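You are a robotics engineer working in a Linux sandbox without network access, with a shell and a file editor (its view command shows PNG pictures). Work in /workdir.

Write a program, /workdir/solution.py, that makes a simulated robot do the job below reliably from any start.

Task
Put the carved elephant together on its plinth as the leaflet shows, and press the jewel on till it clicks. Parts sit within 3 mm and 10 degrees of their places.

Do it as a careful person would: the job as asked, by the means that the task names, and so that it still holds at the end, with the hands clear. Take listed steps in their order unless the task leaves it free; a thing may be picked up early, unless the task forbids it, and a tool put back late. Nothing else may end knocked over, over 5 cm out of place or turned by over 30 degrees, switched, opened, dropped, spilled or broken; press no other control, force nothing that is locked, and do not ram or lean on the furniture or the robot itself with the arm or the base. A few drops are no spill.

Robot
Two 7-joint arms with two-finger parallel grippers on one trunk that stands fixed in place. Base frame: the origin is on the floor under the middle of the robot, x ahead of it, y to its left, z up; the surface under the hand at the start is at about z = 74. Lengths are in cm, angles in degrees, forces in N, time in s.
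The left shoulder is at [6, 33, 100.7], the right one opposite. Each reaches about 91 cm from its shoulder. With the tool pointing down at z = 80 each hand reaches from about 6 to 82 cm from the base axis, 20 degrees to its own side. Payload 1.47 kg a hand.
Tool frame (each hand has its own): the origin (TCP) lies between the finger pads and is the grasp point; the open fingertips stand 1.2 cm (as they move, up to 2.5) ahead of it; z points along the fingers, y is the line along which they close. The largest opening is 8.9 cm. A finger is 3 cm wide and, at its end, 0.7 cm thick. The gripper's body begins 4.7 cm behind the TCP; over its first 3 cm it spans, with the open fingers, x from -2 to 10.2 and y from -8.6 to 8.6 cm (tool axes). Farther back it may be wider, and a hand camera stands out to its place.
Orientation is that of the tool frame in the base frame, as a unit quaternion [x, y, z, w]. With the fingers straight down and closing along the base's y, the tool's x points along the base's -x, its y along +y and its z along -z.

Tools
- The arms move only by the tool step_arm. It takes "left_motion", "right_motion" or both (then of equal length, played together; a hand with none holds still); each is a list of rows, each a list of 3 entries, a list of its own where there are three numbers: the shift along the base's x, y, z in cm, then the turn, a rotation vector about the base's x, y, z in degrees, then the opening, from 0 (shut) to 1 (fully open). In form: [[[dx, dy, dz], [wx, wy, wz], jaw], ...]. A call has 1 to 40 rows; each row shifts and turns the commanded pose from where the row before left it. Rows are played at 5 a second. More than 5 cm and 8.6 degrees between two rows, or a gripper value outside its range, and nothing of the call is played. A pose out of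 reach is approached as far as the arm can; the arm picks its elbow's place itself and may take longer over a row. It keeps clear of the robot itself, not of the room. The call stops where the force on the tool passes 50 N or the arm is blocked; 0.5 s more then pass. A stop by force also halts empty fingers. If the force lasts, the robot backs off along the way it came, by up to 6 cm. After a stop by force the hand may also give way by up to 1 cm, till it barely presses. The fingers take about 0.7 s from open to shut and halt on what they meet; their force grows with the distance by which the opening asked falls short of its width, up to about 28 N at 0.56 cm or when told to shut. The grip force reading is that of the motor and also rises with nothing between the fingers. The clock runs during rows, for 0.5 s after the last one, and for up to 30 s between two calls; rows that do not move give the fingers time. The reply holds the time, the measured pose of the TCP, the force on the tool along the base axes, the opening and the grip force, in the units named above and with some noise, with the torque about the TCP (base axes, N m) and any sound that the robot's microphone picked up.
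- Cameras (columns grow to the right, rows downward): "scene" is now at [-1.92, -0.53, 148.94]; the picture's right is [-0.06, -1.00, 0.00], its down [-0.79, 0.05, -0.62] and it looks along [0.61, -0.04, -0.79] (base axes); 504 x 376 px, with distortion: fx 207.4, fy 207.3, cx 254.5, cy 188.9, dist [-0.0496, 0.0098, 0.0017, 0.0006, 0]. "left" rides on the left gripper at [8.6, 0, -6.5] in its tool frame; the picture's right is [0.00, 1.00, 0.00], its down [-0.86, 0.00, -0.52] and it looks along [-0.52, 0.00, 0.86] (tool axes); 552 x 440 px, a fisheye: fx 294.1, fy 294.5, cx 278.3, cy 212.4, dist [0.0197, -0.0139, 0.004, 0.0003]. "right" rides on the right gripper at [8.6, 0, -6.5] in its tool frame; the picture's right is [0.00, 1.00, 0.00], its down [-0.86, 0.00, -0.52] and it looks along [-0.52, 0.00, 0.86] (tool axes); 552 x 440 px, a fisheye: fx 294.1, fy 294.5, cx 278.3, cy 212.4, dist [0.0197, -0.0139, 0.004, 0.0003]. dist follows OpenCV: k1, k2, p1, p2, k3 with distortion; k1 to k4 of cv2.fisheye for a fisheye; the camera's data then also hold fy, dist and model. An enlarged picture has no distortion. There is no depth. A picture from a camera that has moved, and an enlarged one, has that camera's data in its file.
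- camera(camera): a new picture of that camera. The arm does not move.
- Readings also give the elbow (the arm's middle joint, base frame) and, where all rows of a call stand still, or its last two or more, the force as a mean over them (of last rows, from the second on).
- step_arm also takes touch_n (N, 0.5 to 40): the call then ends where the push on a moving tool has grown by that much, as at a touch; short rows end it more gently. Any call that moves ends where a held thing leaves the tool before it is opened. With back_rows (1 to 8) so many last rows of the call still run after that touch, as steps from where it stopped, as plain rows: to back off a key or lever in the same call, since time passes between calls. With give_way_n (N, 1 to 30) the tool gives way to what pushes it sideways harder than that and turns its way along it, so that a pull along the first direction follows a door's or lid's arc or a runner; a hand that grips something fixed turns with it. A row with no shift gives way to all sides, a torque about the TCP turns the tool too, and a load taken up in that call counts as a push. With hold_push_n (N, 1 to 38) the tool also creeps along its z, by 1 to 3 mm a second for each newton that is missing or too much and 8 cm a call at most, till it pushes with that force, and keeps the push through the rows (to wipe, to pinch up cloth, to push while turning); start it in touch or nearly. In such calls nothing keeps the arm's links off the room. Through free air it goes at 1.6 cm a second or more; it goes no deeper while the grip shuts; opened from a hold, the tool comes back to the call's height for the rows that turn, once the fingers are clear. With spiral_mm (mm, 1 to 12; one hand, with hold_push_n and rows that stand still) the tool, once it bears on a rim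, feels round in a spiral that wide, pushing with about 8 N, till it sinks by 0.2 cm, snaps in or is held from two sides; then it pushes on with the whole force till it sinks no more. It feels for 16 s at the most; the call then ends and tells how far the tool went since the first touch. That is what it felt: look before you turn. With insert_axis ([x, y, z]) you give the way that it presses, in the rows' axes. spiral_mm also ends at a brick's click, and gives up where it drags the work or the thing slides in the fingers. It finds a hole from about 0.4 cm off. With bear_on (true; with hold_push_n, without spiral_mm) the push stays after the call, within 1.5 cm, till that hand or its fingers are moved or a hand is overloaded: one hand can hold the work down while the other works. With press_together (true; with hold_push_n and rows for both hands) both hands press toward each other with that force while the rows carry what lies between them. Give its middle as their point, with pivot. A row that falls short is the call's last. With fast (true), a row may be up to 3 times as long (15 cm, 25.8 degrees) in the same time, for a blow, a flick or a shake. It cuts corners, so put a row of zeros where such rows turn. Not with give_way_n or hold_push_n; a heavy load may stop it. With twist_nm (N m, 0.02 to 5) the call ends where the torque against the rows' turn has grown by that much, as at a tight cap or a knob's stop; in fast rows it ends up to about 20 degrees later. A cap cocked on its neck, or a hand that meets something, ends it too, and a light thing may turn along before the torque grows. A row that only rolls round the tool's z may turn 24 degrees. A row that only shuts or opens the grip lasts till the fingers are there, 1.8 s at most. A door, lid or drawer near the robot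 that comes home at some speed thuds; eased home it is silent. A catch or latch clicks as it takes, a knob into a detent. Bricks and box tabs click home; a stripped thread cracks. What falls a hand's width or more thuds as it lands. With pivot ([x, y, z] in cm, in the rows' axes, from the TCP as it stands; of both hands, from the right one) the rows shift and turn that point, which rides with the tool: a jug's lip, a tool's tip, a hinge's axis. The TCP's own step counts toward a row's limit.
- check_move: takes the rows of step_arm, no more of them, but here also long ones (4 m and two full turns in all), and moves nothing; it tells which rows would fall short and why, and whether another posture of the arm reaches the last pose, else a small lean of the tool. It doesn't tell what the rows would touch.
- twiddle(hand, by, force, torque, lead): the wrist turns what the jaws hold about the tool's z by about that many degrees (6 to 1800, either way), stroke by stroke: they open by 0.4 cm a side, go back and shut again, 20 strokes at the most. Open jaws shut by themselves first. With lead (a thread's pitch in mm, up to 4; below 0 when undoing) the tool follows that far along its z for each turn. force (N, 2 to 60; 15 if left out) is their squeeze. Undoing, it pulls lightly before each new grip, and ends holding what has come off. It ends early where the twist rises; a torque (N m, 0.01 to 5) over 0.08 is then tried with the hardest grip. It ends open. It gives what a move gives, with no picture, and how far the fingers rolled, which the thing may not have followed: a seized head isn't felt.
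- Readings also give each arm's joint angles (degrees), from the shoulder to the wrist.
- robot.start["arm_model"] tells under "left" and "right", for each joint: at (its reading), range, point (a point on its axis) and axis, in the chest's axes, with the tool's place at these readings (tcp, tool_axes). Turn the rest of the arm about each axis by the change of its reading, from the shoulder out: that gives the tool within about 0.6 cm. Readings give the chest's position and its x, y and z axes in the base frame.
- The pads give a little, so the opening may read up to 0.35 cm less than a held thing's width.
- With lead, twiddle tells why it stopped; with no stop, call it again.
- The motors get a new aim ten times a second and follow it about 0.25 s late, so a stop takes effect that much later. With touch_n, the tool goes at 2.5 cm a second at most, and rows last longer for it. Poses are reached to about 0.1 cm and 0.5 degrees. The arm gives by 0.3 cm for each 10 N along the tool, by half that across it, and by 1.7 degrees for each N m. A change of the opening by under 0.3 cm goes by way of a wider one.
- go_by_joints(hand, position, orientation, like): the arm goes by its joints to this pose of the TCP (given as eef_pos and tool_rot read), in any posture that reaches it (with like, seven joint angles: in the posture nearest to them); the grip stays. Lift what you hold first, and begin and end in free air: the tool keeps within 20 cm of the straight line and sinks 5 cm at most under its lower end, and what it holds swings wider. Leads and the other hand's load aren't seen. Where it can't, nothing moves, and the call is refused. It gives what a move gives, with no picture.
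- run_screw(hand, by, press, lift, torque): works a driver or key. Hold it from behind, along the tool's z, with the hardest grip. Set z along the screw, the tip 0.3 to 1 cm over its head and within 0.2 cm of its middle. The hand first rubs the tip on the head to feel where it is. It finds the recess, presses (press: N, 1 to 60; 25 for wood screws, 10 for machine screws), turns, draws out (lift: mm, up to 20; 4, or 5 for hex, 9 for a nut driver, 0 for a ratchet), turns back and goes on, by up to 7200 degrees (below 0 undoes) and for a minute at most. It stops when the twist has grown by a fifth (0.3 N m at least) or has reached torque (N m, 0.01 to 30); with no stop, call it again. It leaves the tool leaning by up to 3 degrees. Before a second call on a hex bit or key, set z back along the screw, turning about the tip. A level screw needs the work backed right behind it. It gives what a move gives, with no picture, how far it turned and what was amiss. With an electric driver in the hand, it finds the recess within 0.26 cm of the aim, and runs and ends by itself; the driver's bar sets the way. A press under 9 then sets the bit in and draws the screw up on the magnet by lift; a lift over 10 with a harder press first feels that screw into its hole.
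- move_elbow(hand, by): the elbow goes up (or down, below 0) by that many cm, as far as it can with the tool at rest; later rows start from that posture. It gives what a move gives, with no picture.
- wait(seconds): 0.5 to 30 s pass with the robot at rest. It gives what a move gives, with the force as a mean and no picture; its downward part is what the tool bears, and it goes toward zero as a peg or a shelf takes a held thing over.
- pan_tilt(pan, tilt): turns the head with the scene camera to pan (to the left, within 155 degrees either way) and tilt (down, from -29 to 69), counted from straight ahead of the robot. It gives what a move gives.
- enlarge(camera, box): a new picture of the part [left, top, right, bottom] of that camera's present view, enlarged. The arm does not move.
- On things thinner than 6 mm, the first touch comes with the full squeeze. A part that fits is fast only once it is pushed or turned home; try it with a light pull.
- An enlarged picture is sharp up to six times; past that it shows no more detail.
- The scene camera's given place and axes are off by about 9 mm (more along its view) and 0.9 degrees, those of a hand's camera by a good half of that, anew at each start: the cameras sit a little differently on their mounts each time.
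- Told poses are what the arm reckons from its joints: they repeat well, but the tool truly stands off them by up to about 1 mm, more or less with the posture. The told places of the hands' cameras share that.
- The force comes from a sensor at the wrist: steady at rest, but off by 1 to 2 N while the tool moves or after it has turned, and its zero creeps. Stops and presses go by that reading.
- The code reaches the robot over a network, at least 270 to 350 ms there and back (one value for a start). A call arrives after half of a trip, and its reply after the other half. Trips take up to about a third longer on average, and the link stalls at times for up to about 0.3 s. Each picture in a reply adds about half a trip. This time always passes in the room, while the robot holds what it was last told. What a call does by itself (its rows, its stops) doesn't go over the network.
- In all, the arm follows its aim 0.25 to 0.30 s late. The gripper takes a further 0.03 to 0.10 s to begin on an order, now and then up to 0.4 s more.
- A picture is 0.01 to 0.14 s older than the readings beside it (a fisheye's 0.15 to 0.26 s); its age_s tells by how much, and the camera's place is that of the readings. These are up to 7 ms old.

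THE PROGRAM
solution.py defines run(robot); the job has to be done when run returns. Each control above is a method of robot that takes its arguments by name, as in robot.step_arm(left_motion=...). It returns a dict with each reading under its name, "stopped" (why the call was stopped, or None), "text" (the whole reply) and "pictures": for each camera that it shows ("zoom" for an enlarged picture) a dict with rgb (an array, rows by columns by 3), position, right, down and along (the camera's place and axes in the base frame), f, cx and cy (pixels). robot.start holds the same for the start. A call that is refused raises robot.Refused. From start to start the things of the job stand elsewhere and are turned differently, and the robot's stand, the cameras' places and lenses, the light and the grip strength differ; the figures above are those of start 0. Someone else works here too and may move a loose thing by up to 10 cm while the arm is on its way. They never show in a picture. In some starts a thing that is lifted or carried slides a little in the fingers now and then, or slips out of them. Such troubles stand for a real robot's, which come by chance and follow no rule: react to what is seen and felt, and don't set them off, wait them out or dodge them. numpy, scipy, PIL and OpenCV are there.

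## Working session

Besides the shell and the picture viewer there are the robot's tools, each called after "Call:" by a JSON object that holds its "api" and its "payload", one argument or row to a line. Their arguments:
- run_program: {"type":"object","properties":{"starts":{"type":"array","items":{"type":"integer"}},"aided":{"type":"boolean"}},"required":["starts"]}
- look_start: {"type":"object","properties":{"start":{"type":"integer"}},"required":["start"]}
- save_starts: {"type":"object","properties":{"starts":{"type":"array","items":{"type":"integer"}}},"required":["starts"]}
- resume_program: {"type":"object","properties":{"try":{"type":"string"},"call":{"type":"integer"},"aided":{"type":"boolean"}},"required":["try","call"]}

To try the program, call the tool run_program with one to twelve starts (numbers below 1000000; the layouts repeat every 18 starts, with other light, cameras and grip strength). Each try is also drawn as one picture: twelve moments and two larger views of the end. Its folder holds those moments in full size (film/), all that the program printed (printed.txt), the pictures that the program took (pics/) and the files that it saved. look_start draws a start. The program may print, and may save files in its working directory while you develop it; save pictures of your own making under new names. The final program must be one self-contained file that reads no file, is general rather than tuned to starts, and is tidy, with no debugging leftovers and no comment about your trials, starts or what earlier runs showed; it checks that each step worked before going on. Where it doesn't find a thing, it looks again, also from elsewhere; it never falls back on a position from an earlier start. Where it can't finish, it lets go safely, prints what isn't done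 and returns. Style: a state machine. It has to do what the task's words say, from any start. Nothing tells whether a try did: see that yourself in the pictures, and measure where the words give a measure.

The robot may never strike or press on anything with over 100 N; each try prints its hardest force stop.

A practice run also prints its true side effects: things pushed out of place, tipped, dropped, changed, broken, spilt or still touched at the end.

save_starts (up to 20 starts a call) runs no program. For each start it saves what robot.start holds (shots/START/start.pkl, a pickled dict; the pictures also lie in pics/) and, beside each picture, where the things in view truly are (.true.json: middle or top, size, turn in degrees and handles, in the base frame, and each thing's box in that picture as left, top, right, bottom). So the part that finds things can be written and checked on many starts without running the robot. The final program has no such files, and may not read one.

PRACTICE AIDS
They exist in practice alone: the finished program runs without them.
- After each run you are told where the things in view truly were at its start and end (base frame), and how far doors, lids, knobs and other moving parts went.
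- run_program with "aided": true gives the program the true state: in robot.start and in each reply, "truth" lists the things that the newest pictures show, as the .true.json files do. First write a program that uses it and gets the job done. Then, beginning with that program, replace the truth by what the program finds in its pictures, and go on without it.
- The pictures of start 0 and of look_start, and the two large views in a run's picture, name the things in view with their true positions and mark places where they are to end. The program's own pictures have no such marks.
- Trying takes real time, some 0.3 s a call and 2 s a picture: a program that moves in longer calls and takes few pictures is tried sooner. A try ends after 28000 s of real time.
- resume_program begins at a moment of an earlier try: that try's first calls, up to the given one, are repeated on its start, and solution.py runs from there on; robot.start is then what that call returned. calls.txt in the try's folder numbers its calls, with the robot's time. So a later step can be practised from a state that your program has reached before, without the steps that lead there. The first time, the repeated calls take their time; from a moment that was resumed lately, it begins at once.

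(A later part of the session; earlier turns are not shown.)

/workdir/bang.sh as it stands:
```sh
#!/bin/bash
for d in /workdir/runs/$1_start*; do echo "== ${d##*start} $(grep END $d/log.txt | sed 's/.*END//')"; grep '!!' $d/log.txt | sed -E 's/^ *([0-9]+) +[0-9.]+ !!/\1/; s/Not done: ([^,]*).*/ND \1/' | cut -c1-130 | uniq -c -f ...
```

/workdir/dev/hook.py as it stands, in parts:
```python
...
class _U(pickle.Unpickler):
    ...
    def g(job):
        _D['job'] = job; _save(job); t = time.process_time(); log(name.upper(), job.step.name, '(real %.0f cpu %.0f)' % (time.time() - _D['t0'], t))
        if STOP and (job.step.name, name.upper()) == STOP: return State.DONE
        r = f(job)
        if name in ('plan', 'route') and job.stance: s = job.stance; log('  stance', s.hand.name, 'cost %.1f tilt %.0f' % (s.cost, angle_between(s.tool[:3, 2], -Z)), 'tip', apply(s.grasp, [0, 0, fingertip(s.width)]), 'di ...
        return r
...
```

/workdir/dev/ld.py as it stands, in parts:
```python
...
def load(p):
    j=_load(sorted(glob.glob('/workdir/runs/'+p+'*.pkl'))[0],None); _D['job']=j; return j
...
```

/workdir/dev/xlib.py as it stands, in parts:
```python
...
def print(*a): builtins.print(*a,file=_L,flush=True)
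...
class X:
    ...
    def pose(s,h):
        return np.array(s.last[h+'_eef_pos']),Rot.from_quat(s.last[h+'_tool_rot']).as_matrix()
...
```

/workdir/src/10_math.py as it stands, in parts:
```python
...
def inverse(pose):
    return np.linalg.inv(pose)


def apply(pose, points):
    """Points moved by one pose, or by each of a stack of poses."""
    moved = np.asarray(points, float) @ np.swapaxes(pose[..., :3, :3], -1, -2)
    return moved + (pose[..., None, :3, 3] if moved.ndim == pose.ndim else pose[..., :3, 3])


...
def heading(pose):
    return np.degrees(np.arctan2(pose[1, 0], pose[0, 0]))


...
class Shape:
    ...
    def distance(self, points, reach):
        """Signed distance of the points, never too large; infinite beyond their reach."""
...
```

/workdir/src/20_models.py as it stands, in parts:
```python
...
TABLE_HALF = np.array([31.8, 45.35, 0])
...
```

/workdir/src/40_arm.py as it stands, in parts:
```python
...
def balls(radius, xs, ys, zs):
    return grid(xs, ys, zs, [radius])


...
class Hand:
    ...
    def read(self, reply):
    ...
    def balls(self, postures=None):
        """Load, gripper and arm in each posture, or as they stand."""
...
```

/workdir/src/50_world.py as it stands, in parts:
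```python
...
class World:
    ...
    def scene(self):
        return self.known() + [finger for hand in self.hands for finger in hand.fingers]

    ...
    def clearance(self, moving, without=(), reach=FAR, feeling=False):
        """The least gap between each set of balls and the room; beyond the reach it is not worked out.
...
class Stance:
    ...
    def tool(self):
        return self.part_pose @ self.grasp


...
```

Call:
{"api": "run_program", "payload": {
  "starts": [38,39,41,44,35,50,58,52],
  "aided": true
}}

```text
start 38: the program ran to its end; ended at 1537 s after 883 calls; force stops 1, the hardest at 50 N; side effects: none; picture: runs/025_start38/film.png
truly, at the start (base frame, cm): oval plinth middle [54.4, -8.0, 74.9], turned -176.0 degrees; elephant leg middle [51.4, 24.8, 77.2], turned -9.0 degrees; elephant leg middle [72.1, 11.0, 77.2], turned 140.0 degrees; elephant leg middle [40.0, 13.2, 77.2], turned 0.0 degrees; elephant leg middle [42.3, 3.9, 77.2], turned -92.0 degrees; elephant body middle [51.4, 11.0, 77.9], turned 92.0 degrees; elephant head middle [61.1, -28.8, 77.0], turned -78.0 degrees; elephant ear middle [43.5, -28.0, 78.1], turned 97.0 degrees; elephant ear middle [44.3, -34.6, 78.1], turned 97.0 degrees; elephant tail middle [37.4, -46.8, 74.5], turned 178.0 degrees; wooden tusk middle [57.1, -49.2, 75.7], turned -81.0 degrees; wooden tusk middle [62.0, -48.4, 75.7], turned -81.0 degrees; saddle middle [38.6, -7.6, 76.2], turned 5.0 degrees; lotus cup middle [33.8, -18.2, 75.5], turned -40.0 degrees; flame jewel middle [34.1, -31.9, 75.7], turned 178.0 degrees; leg holder middle [59.0, 13.0, 75.0], turned -90.0 degrees
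truly, at the end (base frame, cm): oval plinth middle [54.5, -8.0, 74.9], turned -176.0 degrees; elephant leg middle [51.6, -9.8, 78.0], turned 176.0 degrees; elephant leg middle [51.4, -6.8, 78.0], turned 39.0 degrees; elephant leg middle [57.6, -9.4, 78.0], turned -176.0 degrees; elephant leg middle [57.4, -6.4, 78.0], turned 32.0 degrees; elephant body middle [52.7, -8.2, 84.3], turned -176.0 degrees; elephant head middle [44.6, -8.7, 85.6], turned -177.0 degrees; elephant ear middle [47.0, -11.0, 85.8], turned -177.0 degrees; elephant ear middle [46.8, -6.1, 85.8], turned 3.0 degrees; elephant tail middle [59.8, -7.8, 84.2], turned -176.0 degrees; wooden tusk middle [42.9, -11.4, 83.6], turned -55.0 degrees; wooden tusk middle [42.7, -6.2, 83.6], turned 63.0 degrees; saddle middle [54.6, -8.0, 85.1], turned -176.0 degrees; lotus cup middle [54.6, -8.0, 88.8], turned 94.0 degrees; flame jewel middle [54.6, -8.0, 91.1], turned -88.0 degrees; ear holder middle [44.3, -34.6, 76.6], turned -83.0 degrees
The elephant is together and the jewel has clicked.

start 39: the program ran to its end; ended at 1760 s after 879 calls; force stops 0; side effects: elephant tail is still touched; picture: runs/025_start39/film.png
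truly, at the start (base frame, cm): oval plinth middle [66.9, -4.1, 74.9], turned 61.0 degrees; elephant leg middle [82.0, 28.9, 77.2], turned 116.0 degrees; elephant leg middle [52.8, 7.2, 77.2], turned -172.0 degrees; elephant leg middle [84.5, 34.1, 77.2], turned 136.0 degrees; elephant leg middle [42.2, -4.8, 77.2], turned 158.0 degrees; elephant body middle [46.5, 18.9, 77.9], turned -14.0 degrees; elephant head middle [66.4, -26.0, 77.0], turned -129.0 degrees; elephant ear middle [44.8, -23.7, 78.1], turned 112.0 degrees; elephant ear middle [47.2, -29.8, 78.1], turned 112.0 degrees; elephant tail middle [59.7, -46.6, 74.5], turned 69.0 degrees; wooden tusk middle [76.0, -34.9, 75.7], turned -105.0 degrees; wooden tusk middle [80.8, -36.2, 75.7], turned -105.0 degrees; saddle middle [60.4, 23.0, 76.2], turned 145.0 degrees; lotus cup middle [61.3, 10.9, 75.5], turned 143.0 degrees; flame jewel middle [50.6, -10.1, 75.7], turned 94.0 degrees; ear holder middle [47.2, -29.9, 76.6], turned -68.0 degrees
truly, at the end (base frame, cm): oval plinth middle [66.9, -4.1, 74.9], turned 61.0 degrees; elephant leg middle [64.1, -5.9, 78.0], turned 102.0 degrees; elephant leg middle [69.6, -2.2, 78.0], turned 114.0 degrees; elephant leg middle [67.0, -0.7, 78.0], turned 137.0 degrees; elephant leg middle [66.7, -7.4, 78.0], turned 54.0 degrees; elephant body middle [65.9, -5.7, 84.3], turned -119.0 degrees; elephant head middle [62.0, -12.8, 85.6], turned -119.0 degrees; elephant ear middle [65.2, -11.9, 85.8], turned -119.0 degrees; elephant ear middle [60.9, -9.5, 85.8], turned 60.0 degrees; elephant tail middle [42.6, 26.9, 114.5], turned 73.0 degrees; wooden tusk middle [63.3, -15.6, 83.6], turned 0.0 degrees; wooden tusk middle [58.9, -13.2, 83.7], turned 120.0 degrees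; saddle middle [66.9, -4.0, 85.1], turned 61.0 degrees; lotus cup middle [61.3, 10.9, 75.5], turned 143.0 degrees; flame jewel middle [50.6, -10.1, 75.7], turned 94.0 degrees; ear holder middle [47.1, -29.7, 76.6], turned -68.0 degrees
Not done: tail, cup, jewel

start 41: the program ran to its end; ended at 1420 s after 766 calls; force stops 0; side effects: none; picture: runs/025_start41/film.png
truly, at the start (base frame, cm): oval plinth middle [69.3, -18.6, 74.9], turned 21.0 degrees; elephant leg middle [61.7, -5.5, 77.2], turned -121.0 degrees; elephant leg middle [61.3, 9.1, 77.2], turned -151.0 degrees; elephant leg middle [68.8, -3.7, 77.2], turned 40.0 degrees; elephant leg middle [87.5, 14.7, 77.2], turned 39.0 degrees; elephant body middle [52.3, -3.6, 77.9], turned -85.0 degrees; elephant head middle [74.5, -35.9, 77.0], turned -112.0 degrees; elephant ear middle [61.3, -35.7, 78.1], turned 94.0 degrees; elephant ear middle [61.7, -42.3, 78.1], turned 94.0 degrees; elephant tail middle [62.7, -27.1, 74.5], turned 137.0 degrees; wooden tusk middle [76.2, -47.0, 75.7], turned -99.0 degrees; wooden tusk middle [81.2, -47.7, 75.7], turned -99.0 degrees; saddle middle [61.1, 19.0, 76.2], turned -92.0 degrees; lotus cup middle [47.4, -37.2, 75.5], turned -120.0 degrees; flame jewel middle [69.5, -51.4, 75.7], turned 50.0 degrees; ear holder middle [61.6, -42.3, 76.6], turned -86.0 degrees
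truly, at the end (base frame, cm): oval plinth middle [69.3, -18.6, 74.9], turned 21.0 degrees; elephant leg middle [71.6, -16.1, 78.0], turned 170.0 degrees; elephant leg middle [72.6, -18.9, 78.0], turned -99.0 degrees; elephant leg middle [67.1, -21.1, 78.0], turned 62.0 degrees; elephant leg middle [65.9, -18.3, 78.0], turned -14.0 degrees; elephant body middle [67.6, -19.2, 84.3], turned -158.0 degrees; elephant head middle [60.0, -22.3, 85.6], turned -158.0 degrees; elephant ear middle [63.1, -23.6, 85.8], turned -158.0 degrees; elephant ear middle [61.3, -19.1, 85.8], turned 22.0 degrees; elephant tail middle [62.8, -5.5, 74.5], turned -180.0 degrees; wooden tusk middle [59.3, -25.3, 83.6], turned 141.0 degrees; wooden tusk middle [57.4, -20.6, 83.7], turned 83.0 degrees; saddle middle [69.3, -18.5, 85.1], turned -158.0 degrees; lotus cup middle [47.4, -37.2, 75.5], turned -120.0 degrees; flame jewel middle [69.5, -51.4, 75.7], turned 50.0 degrees
Not done: tail, cup, jewel

start 44: the program ran to its end; ended at 1579 s after 891 calls; force stops 0; side effects: none; picture: runs/025_start44/film.png
truly, at the start (base frame, cm): oval plinth middle [51.1, 0.3, 74.9], turned -71.0 degrees; elephant leg middle [40.7, 18.1, 77.2], turned 21.0 degrees; elephant leg middle [31.0, -2.2, 77.2], turned -161.0 degrees; elephant leg middle [67.9, 29.1, 77.2], turned -9.0 degrees; elephant leg middle [39.9, -6.9, 77.2], turned -28.0 degrees; elephant body middle [36.2, 30.8, 77.9], turned 160.0 degrees; elephant head middle [62.0, -21.5, 77.0], turned -92.0 degrees; elephant ear middle [40.4, -16.2, 78.1], turned 86.0 degrees; elephant ear middle [39.9, -22.8, 78.1], turned 86.0 degrees; elephant tail middle [30.4, -37.2, 74.5], turned -66.0 degrees; wooden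 tusk middle [50.2, -40.3, 75.7], turned -101.0 degrees; wooden tusk middle [55.1, -41.3, 75.7], turned -101.0 degrees; saddle middle [36.7, 4.8, 76.2], turned -124.0 degrees; lotus cup middle [62.8, 0.4, 75.5], turned -166.0 degrees; flame jewel middle [53.9, -13.5, 75.7], turned -25.0 degrees; ear holder middle [39.9, -22.8, 76.6], turned -94.0 degrees
truly, at the end (base frame, cm): oval plinth middle [51.1, 0.3, 74.9], turned -71.0 degrees; elephant leg middle [51.6, 3.6, 78.0], turned 10.0 degrees; elephant leg middle [53.5, -2.1, 78.0], turned -157.0 degrees; elephant leg middle [48.7, 2.6, 78.0], turned -19.0 degrees; elephant leg middle [50.7, -3.0, 78.0], turned 111.0 degrees; elephant body middle [50.6, 2.0, 84.3], turned 109.0 degrees; elephant head middle [47.9, 9.7, 85.6], turned 108.0 degrees; elephant ear middle [51.0, 8.2, 85.8], turned -73.0 degrees; elephant ear middle [46.3, 6.7, 85.8], turned 108.0 degrees; elephant tail middle [52.9, -4.8, 84.2], turned 109.0 degrees; wooden tusk middle [44.9, 10.6, 83.6], turned -133.0 degrees; wooden tusk middle [49.8, 12.2, 83.6], turned -12.0 degrees; saddle middle [51.2, 0.2, 85.1], turned -71.0 degrees; lotus cup middle [51.2, 0.2, 88.8], turned -161.0 degrees; flame jewel middle [51.2, 0.2, 91.1], turned -6.0 degrees; ear holder middle [39.9, -22.7, 76.6], turned -94.0 degrees
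The elephant is together and the jewel has clicked.

start 35: the program ran to its end; ended at 1614 s after 919 calls; force stops 0; side effects: none; picture: runs/025_start35/film.png
truly, at the start (base frame, cm): oval plinth middle [56.2, -7.7, 74.9], turned 151.0 degrees; elephant leg middle [52.5, 23.9, 77.2], turned -146.0 degrees; elephant leg middle [44.4, 7.4, 77.2], turned 27.0 degrees; elephant leg middle [75.7, 26.2, 77.2], turned 142.0 degrees; elephant leg middle [38.3, 34.8, 77.2], turned 148.0 degrees; elephant body middle [38.8, 24.8, 77.9], turned -34.0 degrees; elephant head middle [54.7, -27.1, 77.0], turned -118.0 degrees; elephant ear middle [45.7, -26.2, 78.1], turned 89.0 degrees; elephant ear middle [45.6, -32.8, 78.1], turned 89.0 degrees; elephant tail middle [58.0, -33.9, 74.5], turned -92.0 degrees; wooden tusk middle [54.0, -40.2, 75.7], turned -99.0 degrees; wooden tusk middle [58.9, -41.0, 75.7], turned -99.0 degrees; saddle middle [39.6, -2.2, 76.2], turned 33.0 degrees; lotus cup middle [34.0, -15.0, 75.5], turned -168.0 degrees; flame jewel middle [32.1, -28.2, 75.7], turned -55.0 degrees; ear holder middle [45.5, -32.8, 76.6], turned -91.0 degrees
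truly, at the end (base frame, cm): oval plinth middle [56.2, -7.7, 74.9], turned 151.0 degrees; elephant leg middle [52.9, -7.6, 78.0], turned -70.0 degrees; elephant leg middle [59.6, -7.9, 78.0], turned 73.0 degrees; elephant leg middle [54.4, -4.9, 78.0], turned -156.0 degrees; elephant leg middle [58.1, -10.5, 78.0], turned 104.0 degrees; elephant body middle [54.6, -6.8, 84.3], turned 151.0 degrees; elephant head middle [47.5, -2.9, 85.6], turned 152.0 degrees; elephant ear middle [50.8, -1.9, 85.8], turned -29.0 degrees; elephant ear middle [48.4, -6.2, 85.8], turned 152.0 degrees; elephant tail middle [60.9, -10.3, 84.2], turned 151.0 degrees; wooden tusk middle [44.7, -4.4, 83.6], turned -89.0 degrees; wooden tusk middle [47.2, 0.2, 83.6], turned 32.0 degrees; saddle middle [56.4, -7.7, 85.1], turned -29.0 degrees; lotus cup middle [56.3, -7.7, 88.8], turned 61.0 degrees; flame jewel middle [56.3, -7.7, 91.1], turned 67.0 degrees; ear holder middle [45.5, -32.8, 76.6], turned -91.0 degrees
The elephant is together and the jewel has clicked.

start 50: the program ran to its end; ended at 1450 s after 809 calls; force stops 0; side effects: none; picture: runs/025_start50/film.png
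truly, at the start (base frame, cm): oval plinth middle [63.4, -6.6, 74.9], turned -91.0 degrees; elephant leg middle [70.1, 6.3, 77.2], turned 93.0 degrees; elephant leg middle [39.7, 5.9, 77.2], turned -80.0 degrees; elephant leg middle [64.4, 8.1, 77.2], turned -172.0 degrees; elephant leg middle [75.6, 29.5, 77.2], turned 28.0 degrees; elephant body middle [51.2, 32.7, 77.9], turned -153.0 degrees; elephant head middle [66.2, -26.4, 77.0], turned -116.0 degrees; elephant ear middle [51.5, -21.7, 78.1], turned 105.0 degrees; elephant ear middle [53.2, -28.0, 78.1], turned 105.0 degrees; elephant tail middle [66.2, -47.9, 74.5], turned -135.0 degrees; wooden tusk middle [74.3, -38.5, 75.7], turned -89.0 degrees; wooden tusk middle [79.2, -38.3, 75.7], turned -89.0 degrees; saddle middle [52.8, 20.6, 76.2], turned -142.0 degrees; lotus cup middle [48.2, 7.1, 75.5], turned 121.0 degrees; flame jewel middle [42.7, -19.1, 75.7], turned -137.0 degrees; ear holder middle [53.2, -28.1, 76.6], turned -75.0 degrees
truly, at the end (base frame, cm): oval plinth middle [63.4, -6.6, 74.9], turned -91.0 degrees; elephant leg middle [65.0, -3.7, 78.0], turned 62.0 degrees; elephant leg middle [64.8, -9.7, 78.0], turned -8.0 degrees; elephant leg middle [61.8, -9.6, 78.0], turned -144.0 degrees; elephant leg middle [61.9, -3.6, 78.0], turned 41.0 degrees; elephant body middle [63.5, -4.8, 84.3], turned 88.0 degrees; elephant head middle [63.7, 3.3, 85.6], turned 89.0 degrees; elephant ear middle [61.2, 1.0, 85.8], turned 89.0 degrees; elephant ear middle [66.1, 0.9, 85.8], turned -90.0 degrees; elephant tail middle [66.2, -47.9, 74.5], turned -135.0 degrees; wooden tusk middle [61.2, 5.1, 83.6], turned -152.0 degrees; wooden tusk middle [66.2, 5.0, 83.7], turned -22.0 degrees; saddle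 middle [63.4, -6.8, 85.1], turned 88.0 degrees; lotus cup middle [48.2, 7.1, 75.5], turned 121.0 degrees; flame jewel middle [42.7, -19.1, 75.7], turned -137.0 degrees; ear holder middle [53.1, -28.0, 76.6], turned -75.0 degrees
Not done: tail, cup, jewel

start 58: the program ran to its end; ended at 1222 s after 712 calls; force stops 0; side effects: none; picture: runs/025_start58/film.png
truly, at the start (base frame, cm): oval plinth middle [62.8, -5.8, 74.9], turned -81.0 degrees; elephant leg middle [80.4, 36.0, 77.2], turned 68.0 degrees; elephant leg middle [46.9, 18.1, 77.2], turned -100.0 degrees; elephant leg middle [47.4, 23.2, 77.2], turned 44.0 degrees; elephant leg middle [65.9, 10.8, 77.2], turned 100.0 degrees; elephant body middle [62.3, 23.6, 78.0], turned -105.0 degrees; elephant head middle [74.0, -22.5, 77.0], turned -104.0 degrees; elephant ear middle [60.2, -27.6, 78.1], turned 94.0 degrees; elephant ear middle [60.7, -34.1, 78.1], turned 94.0 degrees; elephant tail middle [68.9, -11.0, 75.1], turned 179.0 degrees; wooden tusk middle [83.0, -33.5, 75.7], turned -64.0 degrees; wooden tusk middle [87.5, -31.3, 75.7], turned -64.0 degrees; saddle middle [50.1, -1.9, 76.2], turned 55.0 degrees; lotus cup middle [49.7, -17.5, 75.5], turned -54.0 degrees; flame jewel middle [52.2, -23.7, 75.7], turned 28.0 degrees; ear holder middle [60.7, -34.2, 76.6], turned -86.0 degrees
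truly, at the end (base frame, cm): oval plinth middle [62.8, -5.9, 74.9], turned -81.0 degrees; elephant leg middle [60.8, -3.2, 78.0], turned -88.0 degrees; elephant leg middle [64.8, -8.6, 78.0], turned -76.0 degrees; elephant leg middle [61.8, -9.1, 78.0], turned 54.0 degrees; elephant leg middle [63.8, -2.7, 78.0], turned 139.0 degrees; elephant body middle [62.5, -4.1, 84.3], turned 100.0 degrees; elephant head middle [61.0, 3.9, 85.6], turned 99.0 degrees; elephant ear middle [59.0, 1.2, 85.8], turned 100.0 degrees; elephant ear middle [63.8, 2.0, 85.8], turned -81.0 degrees; elephant tail middle [68.9, -11.0, 75.1], turned 178.0 degrees; wooden tusk middle [58.2, 5.3, 83.6], turned -140.0 degrees; wooden tusk middle [63.2, 6.1, 83.7], turned -22.0 degrees; saddle middle [62.8, -6.0, 85.1], turned 100.0 degrees; lotus cup middle [49.7, -17.5, 75.5], turned -54.0 degrees; flame jewel middle [52.2, -23.7, 75.7], turned 28.0 degrees
Not done: tail, cup, jewel

start 52: the program ran to its end; ended at 1656 s after 879 calls; force stops 0; side effects: none; picture: runs/025_start52/film.png
truly, at the start (base frame, cm): oval plinth middle [53.6, 1.1, 74.9], turned -130.0 degrees; elephant leg middle [61.7, 14.2, 77.2], turned -98.0 degrees; elephant leg middle [87.5, 26.1, 77.2], turned -102.0 degrees; elephant leg middle [41.5, 21.9, 77.2], turned 150.0 degrees; elephant leg middle [61.4, 30.6, 77.2], turned -50.0 degrees; elephant body middle [53.8, 31.7, 77.9], turned 95.0 degrees; elephant head middle [67.8, -24.5, 77.0], turned -72.0 degrees; elephant ear middle [58.8, -24.4, 78.1], turned 90.0 degrees; elephant ear middle [58.8, -31.0, 78.1], turned 90.0 degrees; elephant tail middle [43.9, -40.6, 74.5], turned -42.0 degrees; wooden tusk middle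 [74.6, -36.3, 75.7], turned -80.0 degrees; wooden tusk middle [79.5, -35.4, 75.7], turned -80.0 degrees; saddle middle [54.9, 17.7, 76.2], turned -156.0 degrees; lotus cup middle [47.4, -13.4, 75.5], turned 23.0 degrees; flame jewel middle [53.1, -13.7, 75.7], turned -1.0 degrees; ear holder middle [58.7, -31.0, 76.6], turned -90.0 degrees
truly, at the end (base frame, cm): oval plinth middle [53.6, 1.1, 74.9], turned -130.0 degrees; elephant leg middle [54.4, 4.3, 78.0], turned -4.0 degrees; elephant leg middle [50.5, -0.2, 78.0], turned -112.0 degrees; elephant leg middle [56.7, 2.4, 78.0], turned 35.0 degrees; elephant leg middle [52.9, -2.2, 78.0], turned 135.0 degrees; elephant body middle [52.5, -0.4, 84.3], turned -130.0 degrees; elephant head middle [47.2, -6.6, 85.6], turned -129.0 degrees; elephant ear middle [46.8, -3.2, 85.8], turned 50.0 degrees; elephant ear middle [50.6, -6.3, 85.8], turned -129.0 degrees; elephant tail middle [57.1, 5.1, 84.2], turned -130.0 degrees; wooden tusk middle [48.0, -9.6, 83.7], turned -8.0 degrees; wooden tusk middle [44.1, -6.4, 83.6], turned 111.0 degrees; saddle middle [53.7, 1.1, 85.1], turned -130.0 degrees; lotus cup middle [53.7, 1.1, 88.8], turned 48.0 degrees; flame jewel middle [53.7, 1.1, 91.1], turned 122.0 degrees; ear holder middle [58.7, -30.9, 76.6], turned -90.0 degrees
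The elephant is together and the jewel has clicked.
```

```bash
cd /workdir; ./bang.sh 025; python3 dev/picks.py 025 tail | cut -c1-220
```

```text
== 35  real 2469 cpu 480
299 saddle: the part has shifted in the fingers
2x 746 cup: its square hole is not in line with the peg; turning it on by a petal
919 The elephant is together and the jewel has clicked.
== 38  real 2170 cpu 365
2x 613 tail: the part has shifted in the fingers
663 tail: the part is not where it was
882 The elephant is together and the jewel has clicked.
== 39  real 2497 cpu 521
2x 696 tail: the fingers did not get hold of the tail
4x 729 tail: the part is not where it was
878 ND tail
== 41  real 1771 cpu 288
6x 654 tail: the fingers met something on their way to the part
766 ND tail
== 44  real 2257 cpu 413
740 cup: its square hole is not in line with the peg; turning it on by a petal
890 The elephant is together and the jewel has clicked.
== 50  real 1990 cpu 357
287 saddle: the part is not where it was
412 left tusk: the robot refused: it found no way there; nothing moved
7x 659 tail: the fingers met something on their way to the part
807 ND tail
== 52  real 2361 cpu 428
2x 718 cup: its square hole is not in line with the peg; turning it on by a petal
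878 The elephant is together and the jewel has clicked.
== 58  real 1723 cpu 308
7x 613 tail: neither hand can get at the part
710 ND tail
35 
 643 P r c5.2 t4 [-.82 .41 -.7] [0 1. 0] te[-.02 -.02 -.08] w2.56 
 656 H l c3.1 t30 [-1.03 0 .93] [-.5 0 -.87] te[.11 .03 -.06] w1.08 REL
38 
 605 P r c5.1 t15 [-.82 -.13 -1.2] [0 -.97 -.26] te[.01 -.03 .01] T T w2.6 !613 part has shifted in the fi 
 627 H l c8.0 t90 [-1.7 .61 -.95] [.01 1. 0] te[1.06 -.3 -1.93] !636 part has shifted in the fi SET !663 part is not where it was 
 680 P r c5.4 t4 [-.82 -.41 -.7] [0 -1. 0] te[.03 -.06 -.01] T w2.45 
 693 H l c7.9 t90 [-1.7 1.51 -.95] [.01 1. 0] te[-.01 -.04 -.07] w5.49 REL
39 
 663 P r c2.3 t55 [-1.13 .59 0] [-.87 -.5 0] te[.03 -.16 -.05] T w1.85 SET 
 691 P l c5.1 t15 [-.82 -.13 -1.2] [0 -.97 -.26] te[-.01 -.01 -.09] T w1.12 !696 fingers did not get hold o 
 712 P l c5.2 t3 [-2.03 -.41 -2.9] [0 -1. 0] te[-.05 .01 -.22] T w0.29 !717 fingers did not get hold o !729 part is not where it was !784 part is not where it was !825 part is not where it was !877 part is not where it w
41 
 249 P r c1.8 t4 [.5 .41 0] [0 1. 0] te[-.04 .01 -.04] w2.0 SET 
 652 P l c6.2 t31 [-2.03 -.16 -1.8] [0 .87 .5] te[-.02 -.03 -.05] T !654 fingers met something on t 
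 674 P l c6.3 t31 [-2.03 -.16 -1.8] [0 .87 .5] te[-.02 -.04 -.05] T !676 fingers met something on t 
 696 P l c6.2 t31 [-2.03 -.16 -1.8] [0 .87 .5] te[-.03 -.04 -.06] T !698 fingers met something on t 
 718 P l c6.3 t31 [-2.03 -.16 -1.8] [0 .87 .5] te[-.01 -.04 -.06] T !720 fingers met something on t 
 740 P l c6.3 t31 [-2.03 -.16 -1.8] [0 .87 .5] te[-.03 -.05 -.06] T !742 fingers met something on t 
 762 P l c6.3 t31 [-2.03 -.16 -1.8] [0 .87 .5] te[-.01 -.06 -.06] T !764 fingers met something on t
44 
 603 P r c2.7 t10 [.41 .42 0] [-.26 .97 0] te[.01 .01 -.02] T w1.87 
 611 H l c6.2 t15 [-2.87 0 -3.75] [.26 0 -.97] te[.01 .04 .06] w0.79 SET 
 643 P l c3.2 t5 [-1.4 -.29 -.98] [-.07 -.99 -.09] te[.11 -.08 -.02] T w2.41 
 651 H r c3.2 t30 [1.03 0 .93] [.5 0 -.87] te[.08 -.08 -.09] w1.12 REL
50 
 657 P r c8.4 t29 [1.17 .19 -.39] [.4 -.9 -.14] te[-.06 -.01 -.04] T !659 fingers met something on t 
 681 P r c8.6 t29 [1.17 .19 -.39] [.4 -.9 -.14] te[-.06 -.01 -.05] T !683 fingers met something on t 
 705 P r c8.4 t29 [1.17 .19 -.39] [.4 -.9 -.14] te[-.04 -.02 -.05] T !707 fingers met something on t 
 729 P r c8.6 t29 [1.17 .19 -.39] [.4 -.9 -.14] te[-.06 -.01 -.06] T !731 fingers met something on t 
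 753 P r c8.8 t29 [1.17 .19 -.39] [.4 -.9 -.14] te[-.06 -.01 -.04] T !755 fingers met something on t 
 777 P r c8.1 t29 [1.17 .19 -.39] [.4 -.9 -.14] te[-.04 -.02 -.03] T !779 fingers met something on t 
 801 P r c8.6 t29 [1.17 .19 -.39] [.4 -.9 -.14] te[-.06 0 -.03] T !803 fingers met something on t
52 
 627 P r c3.9 t6 [-1.4 .25 -.99] [-.09 .99 -.12] te[-.08 -.01 -.01] T w2.39 
 635 H l c3.2 t30 [1.03 0 .93] [.5 0 -.87] te[-.06 -.06 -.02] w1.11 REL
```

```bash
cd /workdir && f(){ awk -v a=$2 -v b=$3 '$1>=a && $1<=b' runs/025_start$1/log.txt | sed -E 's/ +/ /g; s/\(real.*//' | cut -c1-${W:-250}; }; f 41 646 655; echo; f 50 652 660; echo; grep -n "step\|go_b" runs/025_start38/log.txt | grep -v touch_n | grep stopped | cut -c1-300; f 38 605 614
```

```text
 647 1204.5 fit tail ['s', 'r', 'r'] moved [-0.07 -0.02 0.03 0.46 -0.58 -4.06] doubt 0.066 sup [0.87 1. ] true-est [-0.02 -0.05 -0.02] yaw -180.0/-179 tilt 90
 647 1204.5 PLAN tail 
 647 1204.5 stance left cost 6.2 tilt 31 tip [-2.03 -0.16 -1.8 ] dir [-0. 0.87 0.5 ] q [ 15. 52. 15. 80. 26. 42. -84.]
 647 1204.5 APPROACH tail 
 648 1209.4 step l [ 41.17 25.1 115.92] F [1.0, -0.1, 0.6] w 1.77 q [-39 -27 37 104 16 98 -1] rows 1 
 649 1212.5 go_b r [ 41.12 -25.14 115.84] F [0.4, 0.4, 0.1] w 1.35 q [-40 -27 37 104 16 98 -1] dq 2 
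 650 1216.2 go_b l [64.4 -0.26 82.88] F [0.8, 0.5, 0.5] w 1.77 q [ 10 44 17 84 25 48 -84] dq 1 
 652 1217.5 fit tail ['s', 'r', 'r', 'l'] moved [-0. 0.04 0.01 0.05 0.09 0.01] doubt 0.063 sup [0.88 1. ] true-est [-0.02 -0.03 -0.05] yaw -180.0/-180 tilt 90
 652 1217.5 PICK tail 
 653 1219.7 step l [64.25 -1.56 80.5 ] F [0.6, 0.4, 0.5] w 1.77 q [ 11 47 17 83 25 45 -83] rows 2 
 654 1223.2 step l [64.09 -3.61 77.07] F [0.0, -0.2, 0.3] w 1.77 q [ 13 52 17 80 24 42 -83] rows 15 {'touch_n': 3.5} stopped in row 13 (left hand): the force on the tool changed by as much as was asked; the commanded pose now lies on the row's line, 
 654 1223.2 !! tail: the fingers met something on their way to the part
 654 1223.2 RECOVER tail 
 655 1226.2 step l [64.38 -0.24 82.83] F [-0.1, 0.0, 0.1] w 1.77 q [ 9 44 17 84 24 48 -83] rows 10 
 655 1226.2 SEEK tail 

 653 1210.2 fit tail ['s', 'r', 'r'] moved [-0.09 0.06 0.02 1.43 -0.22 2.24] doubt 0.080 sup [0.93 1. ] true-est [-0.05 -0.04 -0.04] yaw -135.0/-135 tilt 90
 653 1210.2 PLAN tail 
 653 1210.2 stance right cost 8.4 tilt 29 tip [ 1.17 0.19 -0.39] dir [ 0.4 -0.9 -0.14] q [ 3. 49. -11. 80. -20. 65. -60.]
 653 1210.2 APPROACH tail 
 654 1214.9 step r [ 69.55 -31.4 82.11] F [0.1, -0.2, -0.3] w 2.96 q [ 19 58 -5 62 -41 83 -36] rows 1 
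 655 1216.5 go_b r [ 66.18 -44.66 83.13] F [0.6, -0.4, -0.8] w 2.96 q [ 3 47 -7 73 -21 75 -60] dq 1 
 657 1217.8 fit tail ['s', 'r', 'r', 'r'] moved [ 0.02 -0.02 -0.02 0.31 -0.01 0.38] doubt 0.077 sup [0.94 1. ] true-est [-0.06 -0.01 -0.04] yaw -135.0/-135 tilt 90
 657 1217.8 PICK tail 
 658 1219.9 step r [ 65.61 -45.69 80.65] F [0.4, 0.0, -0.5] w 2.96 q [ 2 48 -8 76 -22 71 -59] rows 2 
 659 1222.6 step r [ 64.91 -46.9 77.79] F [-0.1, 2.1, -1.1] w 2.92 q [ 1 49 -8 79 -23 67 -59] rows 15 {'touch_n': 3.5} stopped in row 9 (right hand): the force on the tool changed by as much as was asked; the commanded pose now lies on the row's line
 659 1222.6 !! tail: the fingers met something on their way to the part
 659 1222.6 RECOVER tail 
 660 1225.3 step r [ 66.22 -44.67 83.33] F [-0.3, -0.5, 0.1] w 2.96 q [ 3 47 -7 72 -22 75 -60] rows 9 
 660 1225.3 SEEK tail 

532: 609 1086.4     step r [ 37.74 -45.79  77.32] F [1.3, 1.3, 5.5] w 2.6 q [  8   1 -25 154 -32  27 103] rows 2  stopped in row 2 (right hand): the force on the tool passed its limit at 50 N (the readings are from after the stop); the commanded pose is now the me
 605 1077.8 fit tail ['s', 'r', 'r', 'r'] moved [-0.01 -0.03 0.03 -0.01 -0.01 0.11] doubt 0.108 sup [0.92 1. ] true-est [ 0.01 -0.03 0.01] yaw 178.0/178 tilt 90
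 605 1077.8 PICK tail 
 606 1079.9 step r [ 37.62 -44.9 81.01] F [-0.1, 0.2, 0.1] w 3.69 q [ 9 -7 -24 154 -30 37 103] rows 2 
 607 1083.7 step r [ 37.53 -45.84 76.87] F [-0.2, -0.3, 0.5] w 3.69 q [ 8 2 -25 154 -32 27 103] rows 15 {'touch_n': 3.5} stopped in row 15 (right hand): the force on the tool changed by as much as was asked; the commanded pose now lies on the row's l
 608 1084.8 step r [ 37.55 -45.84 76.87] F [-0.2, 0.1, 0.4] w 3.69 q [ 8 2 -25 154 -32 27 103] rows 1 
 609 1086.4 step r [ 37.74 -45.79 77.32] F [1.3, 1.3, 5.5] w 2.6 q [ 8 1 -25 154 -32 27 103] rows 2 stopped in row 2 (right hand): the force on the tool passed its limit at 50 N (the readings are from after the stop); the commanded pose is now the me
 610 1087.7 step r [ 37.76 -45.8 77.4 ] F [1.6, 1.5, 6.8] w 2.17 q [ 8 1 -25 154 -33 27 104] rows 1 
 611 1089.2 step r [ 37.64 -45.78 77.59] F [-2.5, 0.9, 13.0] w 1.15 q [ 8 0 -25 154 -32 28 103] rows 2 
 612 1090.5 step r [ 37.64 -45.78 77.59] F [-2.3, 1.0, 12.8] w 1.15 q [ 8 0 -25 154 -32 28 103] rows 2 
 613 1092.0 step r [ 37.68 -45.77 77.6 ] F [-0.4, -0.3, 0.5] w 1.15 q [ 8 0 -25 154 -32 28 102] rows 1 
 613 1092.0 !! tail: the part has shifted in the fingers
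 613 1092.0 RECOVER tail 
 614 1094.7 step r [ 37.71 -44.21 83.09] F [0.1, -0.3, 0.2] w 1.12 q [ 9 -11 -22 153 -29 42 101] rows 9 
 614 1094.7 SEEK tail 
```

```bash
cd /workdir && cat > /tmp/t.py <<'E'
exec(open('/workdir/dev/ld.py').read())
j=load('025_start50/s0659_RECOVER'); h=j.hand; w=j.world
print('table',w.table.pose[:3,3],heading(w.table.pose),TABLE_HALF); print(h.tool.pose, h.width)
B=h.balls(); g=w.clearance(B[:,None],[j.part]); o=np.argsort(g)[:8]
for k in o: print(k,len(B),B[k],apply(inverse(h.tool.pose),B[k,:3]),g[k].round(2))
y=B[:,1]-B[:,3]; 
for k in np.argsort(y)[:4]: print('y',k,B[k],apply(inverse(h.tool.pose),B[k,:3]),y[k].round(2),g[k].round(2))
loc=apply(inverse(j.part.pose),B[:,:3]); d=j.part.shape.distance(loc,B[:,3]+2)-B[:,3]; print('part gap',d.min())
E
export OMP_NUM_THREADS=1 OPENBLAS_NUM_THREADS=1; python3 /tmp/t.py; grep -n -A8 "def finger_shape" src/20_models.py; cat dev/xlib.py | head -60
```

```text
table [67.85 -3.55 74.02] -0.027790198427108587 [31.8  45.35  0.  ]
[[  0.35   0.91  -0.23  64.91]
 [  0.8   -0.42  -0.43 -46.9 ]
 [ -0.49  -0.03  -0.87  77.79]
 [  0.     0.     0.     1.  ]] 2.92
89 107 [  6.  -33.   78.7   6. ] [-10.05 -59.31   6.76] -1.28
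9 107 [ 65.79 -49.75  76.51   0.15] [-1.35  2.03  2.14] 0.99
7 107 [ 66.59 -47.91  75.19   0.15] [1.05 2.03 2.32] 1.02
11 107 [ 66.74 -47.59  75.2    0.15] [1.35 2.03 2.14] 1.03
6 107 [ 66.21 -47.73  75.2    0.15] [1.05 1.61 2.32] 1.04
10 107 [ 66.35 -47.41  75.21   0.15] [1.35 1.61 2.14] 1.05
41 107 [ 63.29 -46.38  75.3    0.15] [ 1.05 -1.61  2.32] 1.14
45 107 [ 63.43 -46.07  75.32   0.15] [ 1.35 -1.61  2.14] 1.16
y 9 [ 65.79 -49.75  76.51   0.15] [-1.35  2.03  2.14] -49.9 0.99
y 1 [ 65.85 -49.59  76.21   0.15] [-1.05  2.03  2.32] -49.74 1.16
y 8 [ 65.4  -49.57  76.52   0.15] [-1.35  1.61  2.14] -49.72 1.17
y 12 [ 65.74 -49.36  76.81   0.36] [-1.2   1.82  1.72] -49.72 1.17
part gap 0.39710447788238523
149:def finger_shape():
150-    """Its origin is in the plane of the pad, at the tip; y points outward."""
151-    return Shape(
152-        ("black", box((-1.55, 1.55), (0, 0.72), (-4.10, 0))),
153-        ("black", box((-0.85, 0.85), (0.40, 1.38), (-5.30, -0.80))),
154-        ("black", box((-1.50, 1.50), (0.50, 1.80), (-6.00, -4.10))))
155-
156-
import numpy as np, cv2, time, pickle, builtins
_L=open('log.txt','w')
def print(*a): builtins.print(*a,file=_L,flush=True)
from scipy.spatial.transform import Rotation as Rot
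def unit(v):
    v=np.asarray(v,float); return v/np.linalg.norm(v)
def rz(a): return Rot.from_euler('z',a,degrees=True).as_matrix()
def ry(a): return Rot.from_euler('y',a,degrees=True).as_matrix()
def rx(a): return Rot.from_euler('x',a,degrees=True).as_matrix()
DOWN=np.diag([-1.,1,-1])
CAMP=np.array([8.6,0,-6.5]); CAMA=unit([-0.5168,0,0.8561])
class X:
    def __init__(s,robot):
        s.r=robot; s.last=robot.start; s.jaw={h:robot.start[h+'_width']/8.9 for h in('left','right')}; s.log=[]
        for h in s.jaw:
            if s.jaw[h]>0.98: s.jaw[h]=1.0
    def pose(s,h):
        return np.array(s.last[h+'_eef_pos']),Rot.from_quat(s.last[h+'_tool_rot']).as_matrix()
    def note(s,r,h,tag=''):
        if h+'_eef_pos' in r: s.last=r
        print(tag,r.get('clock'),r.get(h+'_eef_pos'),'F',r.get(h+'_contact_force'),'w',r.get(h+'_width'),r.get(h+'_finger_force'),'q',r.get(h+'_joint angles'),r['stopped'],list(r.get('pictures',{})))
    def move(s,h,p=None,R=None,jaw=None,step=4.,astep=8.,**kw):
        p0,R0=s.pose(h)
        p=p0 if p is None else np.array(p,float); R=R0 if R is None else R
        if jaw is not None: s.jaw[h]=jaw
        w=Rot.from_matrix(R@R0.T).as_rotvec(degrees=True); d=p-p0
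        n=int(max(1,np.ceil(np.linalg.norm(d)/step),np.ceil(np.linalg.norm(w)/astep)))
        rows=[[(d/n).tolist(),(w/n).tolist(),s.jaw[h]]]*n
        t=time.time()
        r=s.r.step_arm(**{h+'_motion':rows},**kw); s.note(r,h,'move %.1fs'%(time.time()-t)); return r
    def view(s,h,target,dist,az,el):
        """camera looks at target with heading az, elevation el below the level"""
        R=rz(az)@ry(el-58.88)@DOWN
        c=np.array(target)-dist*(R@CAMA)
        return c-R@CAMP,R
    def zoom(s,h,target=None,mag=3,tag=''):
        if target is None: u,v=278.3,212.4
        else:
            p,R=s.pose(h); q=R.T@(np.array(target)-p)-CAMP
            x,y,z=q[1],q@np.array([-0.8561,0,-0.5168]),q@CAMA
            th=np.arctan2(np.hypot(x,y),z); td=th*(1+0.0197*th**2-0.0139*th**4)
            u=278.3+294.1*td*x/np.hypot(x,y); v=212.4+294.5*td*y/np.hypot(x,y)
        a,b=276/mag,220/mag
        u=np.clip(u,a,552-a); v=np.clip(v,b,440-b)
        t=time.time()
        box=[int(u-a),int(v-b),int(u+a),int(v+b)]
        r=s.r.enlarge(camera=h,box=box)
        z=r['pictures']['zoom']
        print('zoom',tag,box)
        s.log.append(dict(tag=tag,hand=h,pic=z,pose=s.pose(h),width=s.last[h+'_width'],truth=r.get('truth'),q=s.last[h+'_joint angles']))
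        return z
    def cam(s,h,tag=''):
        t=time.time()
        r=s.r.camera(camera=h); z=r['pictures'][h]
        print('cam %.1fs'%(time.time()-t),tag)
        if h!='scene': s.log.append(dict(tag=tag,hand=h,pic=z,pose=s.pose(h),width=s.last[h+'_width'],truth=r.get('truth'),q=s.last[h+'_joint angles']))
        return z
    def save(s): pickle.dump(s.log,open('log.pkl','wb'))

def skew(v): return np.array([[0,-v[2],v[1]],[v[2],0,-v[0]],[-v[1],v[0],0]])
```

```bash
cd /workdir && ls runs/025_start50/d06[45]*; python3 - <<'E'
import cv2,glob
a=cv2.imread(sorted(glob.glob('/workdir/runs/025_start50/d0657*'))[0]); b=cv2.imread(sorted(glob.glob('/workdir/runs/025_start50/film/*'))[-1]); print(a.shape,b.shape, sorted(glob.glob('/workdir/runs/025_start50/film/*'))[-3:])
c=cv2.imread(sorted(glob.glob('/workdir/runs/025_start50/pics/*scene.png'))[-1]); c=cv2.resize(c,None,fx=1.6,fy=1.6)
b=cv2.resize(b,None,fx=c.shape[0]/b.shape[0],fy=c.shape[0]/b.shape[0])
import numpy as np
r=np.hstack([b,c]); a=cv2.resize(a,None,fx=r.shape[1]/a.shape[1],fy=r.shape[1]/a.shape[1])
cv2.imwrite('/workdir/v/a.png',np.vstack([a,r]))
E
```

```text
runs/025_start50/d0653_locate_tail.jpg
runs/025_start50/d0657_approach_tail.jpg
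(330, 1432, 3) (400, 640, 3) ['/workdir/runs/025_start50/film/09_1073s.png', '/workdir/runs/025_start50/film/10_1258s.png', '/workdir/runs/025_start50/film/11_1450s.png']
```

View /workdir/v/a.png

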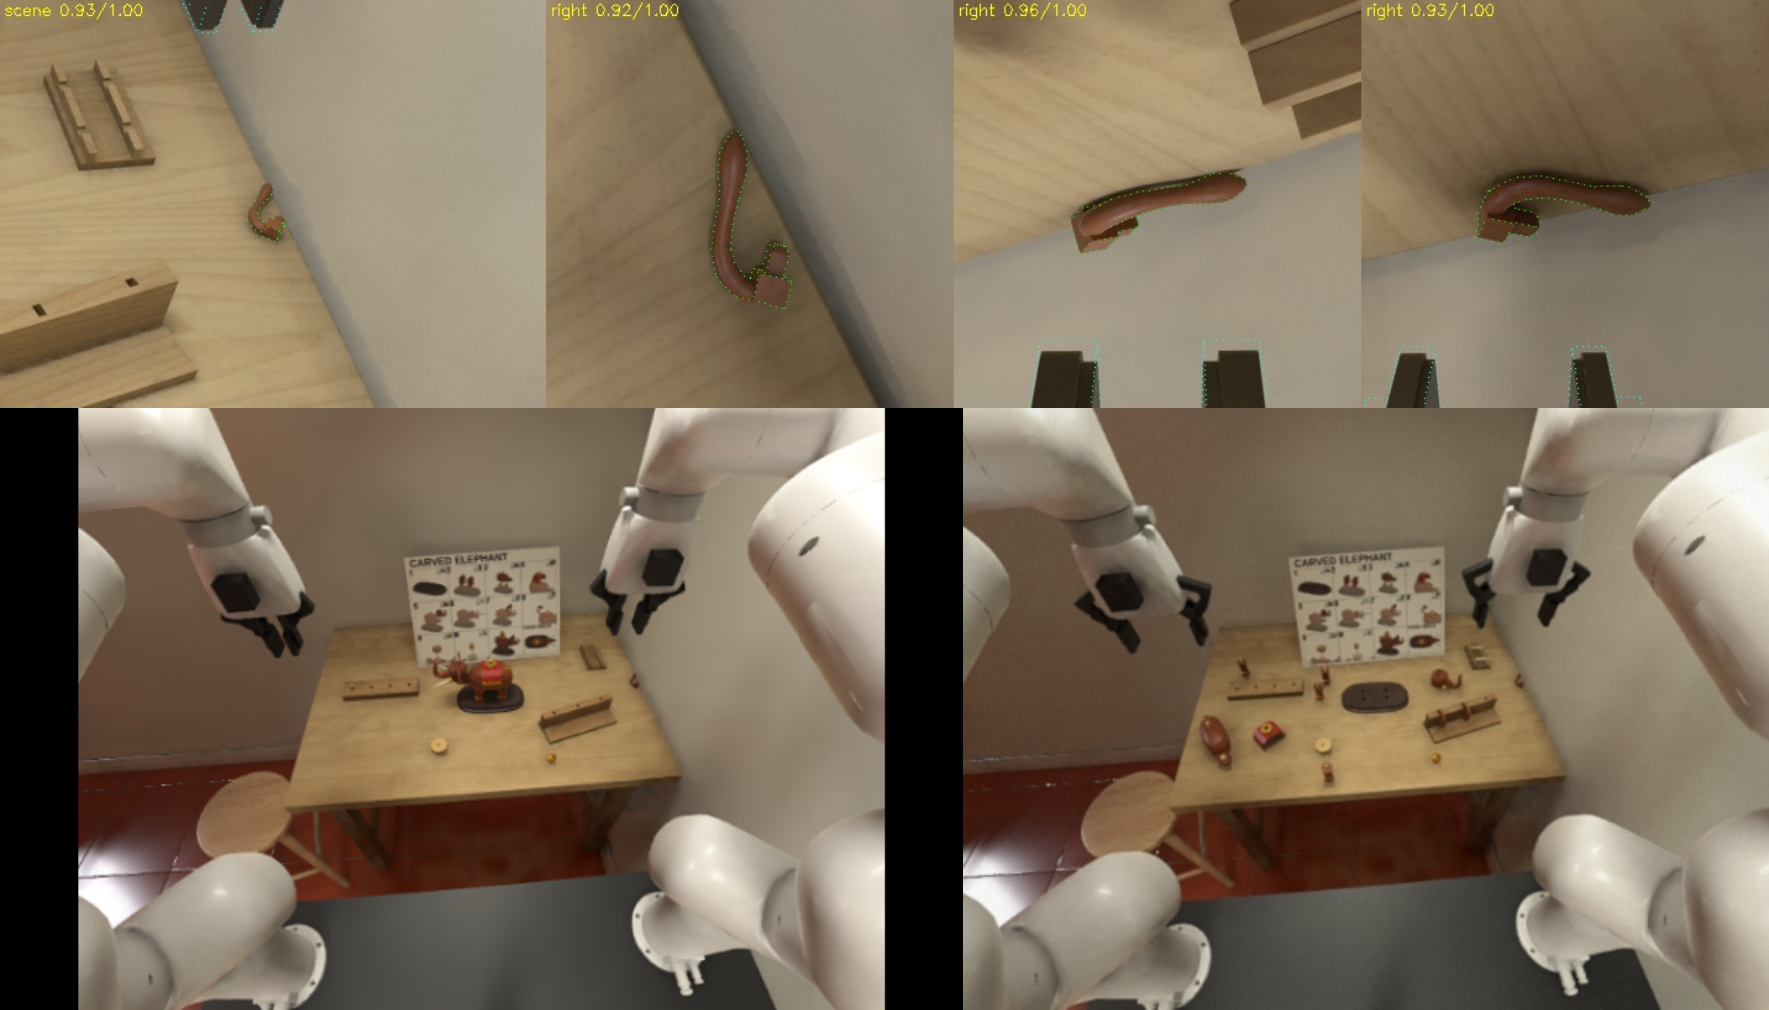

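```bash
cd /workdir && python3 - <<'E'
import cv2,glob,numpy as np,json
fs=[sorted(glob.glob('/workdir/runs/025_start58/d*locate_tail*'))[0],sorted(glob.glob('/workdir/runs/025_start39/d*approach_tail*'))[0],sorted(glob.glob('/workdir/runs/025_start41/d*approach_tail*'))[1]]
ims=[cv2.imread(f) for f in fs]; w=max(i.shape[1] for i in ims)
cv2.imwrite('/workdir/v/a.png',np.vstack([np.pad(i,((0,0),(0,w-i.shape[1]),(0,0))) for i in ims]))
for s in range(18):
    T=json.load(open(sorted(glob.glob(f'/workdir/shots/{s}/**/*scene*.true.json',recursive=True))[0])); T=T if isinstance(T,list) else T.get('things',T)
    t=[x for x in T if 'tail' in x['name']]; l=[x for x in T if 'leaflet' in x['name']]; p=[x for x in T if 'plinth' in x['name']]
    print(s,[(x['centre'],x.get('yaw'),x.get('tilt')) for x in t],'leaf',l[0]['centre'][:2] if l else None,'pl',p[0]['centre'][:2] if p else None)
E
```

```text
0 [([64.2, -9.3, 74.5], -76.0, 90)] leaf None pl [60.6, -2.1]
1 [([85.7, -39.0, 74.5], 45.0, 90)] leaf None pl [65.5, -5.4]
2 [([37.4, -46.8, 74.5], 178.0, 90)] leaf None pl [54.4, -8.0]
3 [([59.7, -46.6, 74.5], 69.0, 90)] leaf None pl [66.9, -4.1]
4 [([68.9, -11.0, 75.1], 179.0, 100)] leaf None pl [62.8, -5.8]
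5 [([62.7, -27.1, 74.5], 137.0, 90)] leaf None pl [69.3, -18.6]
6 [([64.3, -12.2, 74.5], 141.0, 90)] leaf None pl [46.3, -4.0]
7 [([72.3, -37.4, 74.5], 49.0, 90)] leaf None pl [43.5, -11.7]
8 [([30.4, -37.2, 74.5], -66.0, 90)] leaf None pl [51.1, 0.3]
9 [([34.0, -43.9, 75.2], -44.0, 77)] leaf None pl [49.9, -8.8]
10 [([63.9, -32.3, 75.1], -12.0, 105)] leaf None pl [68.1, -1.1]
11 [([59.9, -29.6, 74.5], 92.0, 90)] leaf None pl [61.2, -16.7]
12 [([54.4, -18.2, 74.5], -33.0, 90)] leaf None pl [51.1, -2.2]
13 [([58.4, -11.7, 74.5], -109.0, 90)] leaf None pl [51.3, -4.9]
14 [([66.2, -47.9, 74.5], -135.0, 90)] leaf None pl [63.4, -6.6]
15 [([53.1, -27.9, 74.5], -143.0, 90)] leaf None pl [70.4, -10.8]
16 [([43.9, -40.6, 74.5], -42.0, 90)] leaf None pl [53.6, 1.1]
17 [([58.0, -33.9, 74.5], -92.0, 90)] leaf None pl [56.2, -7.7]
```

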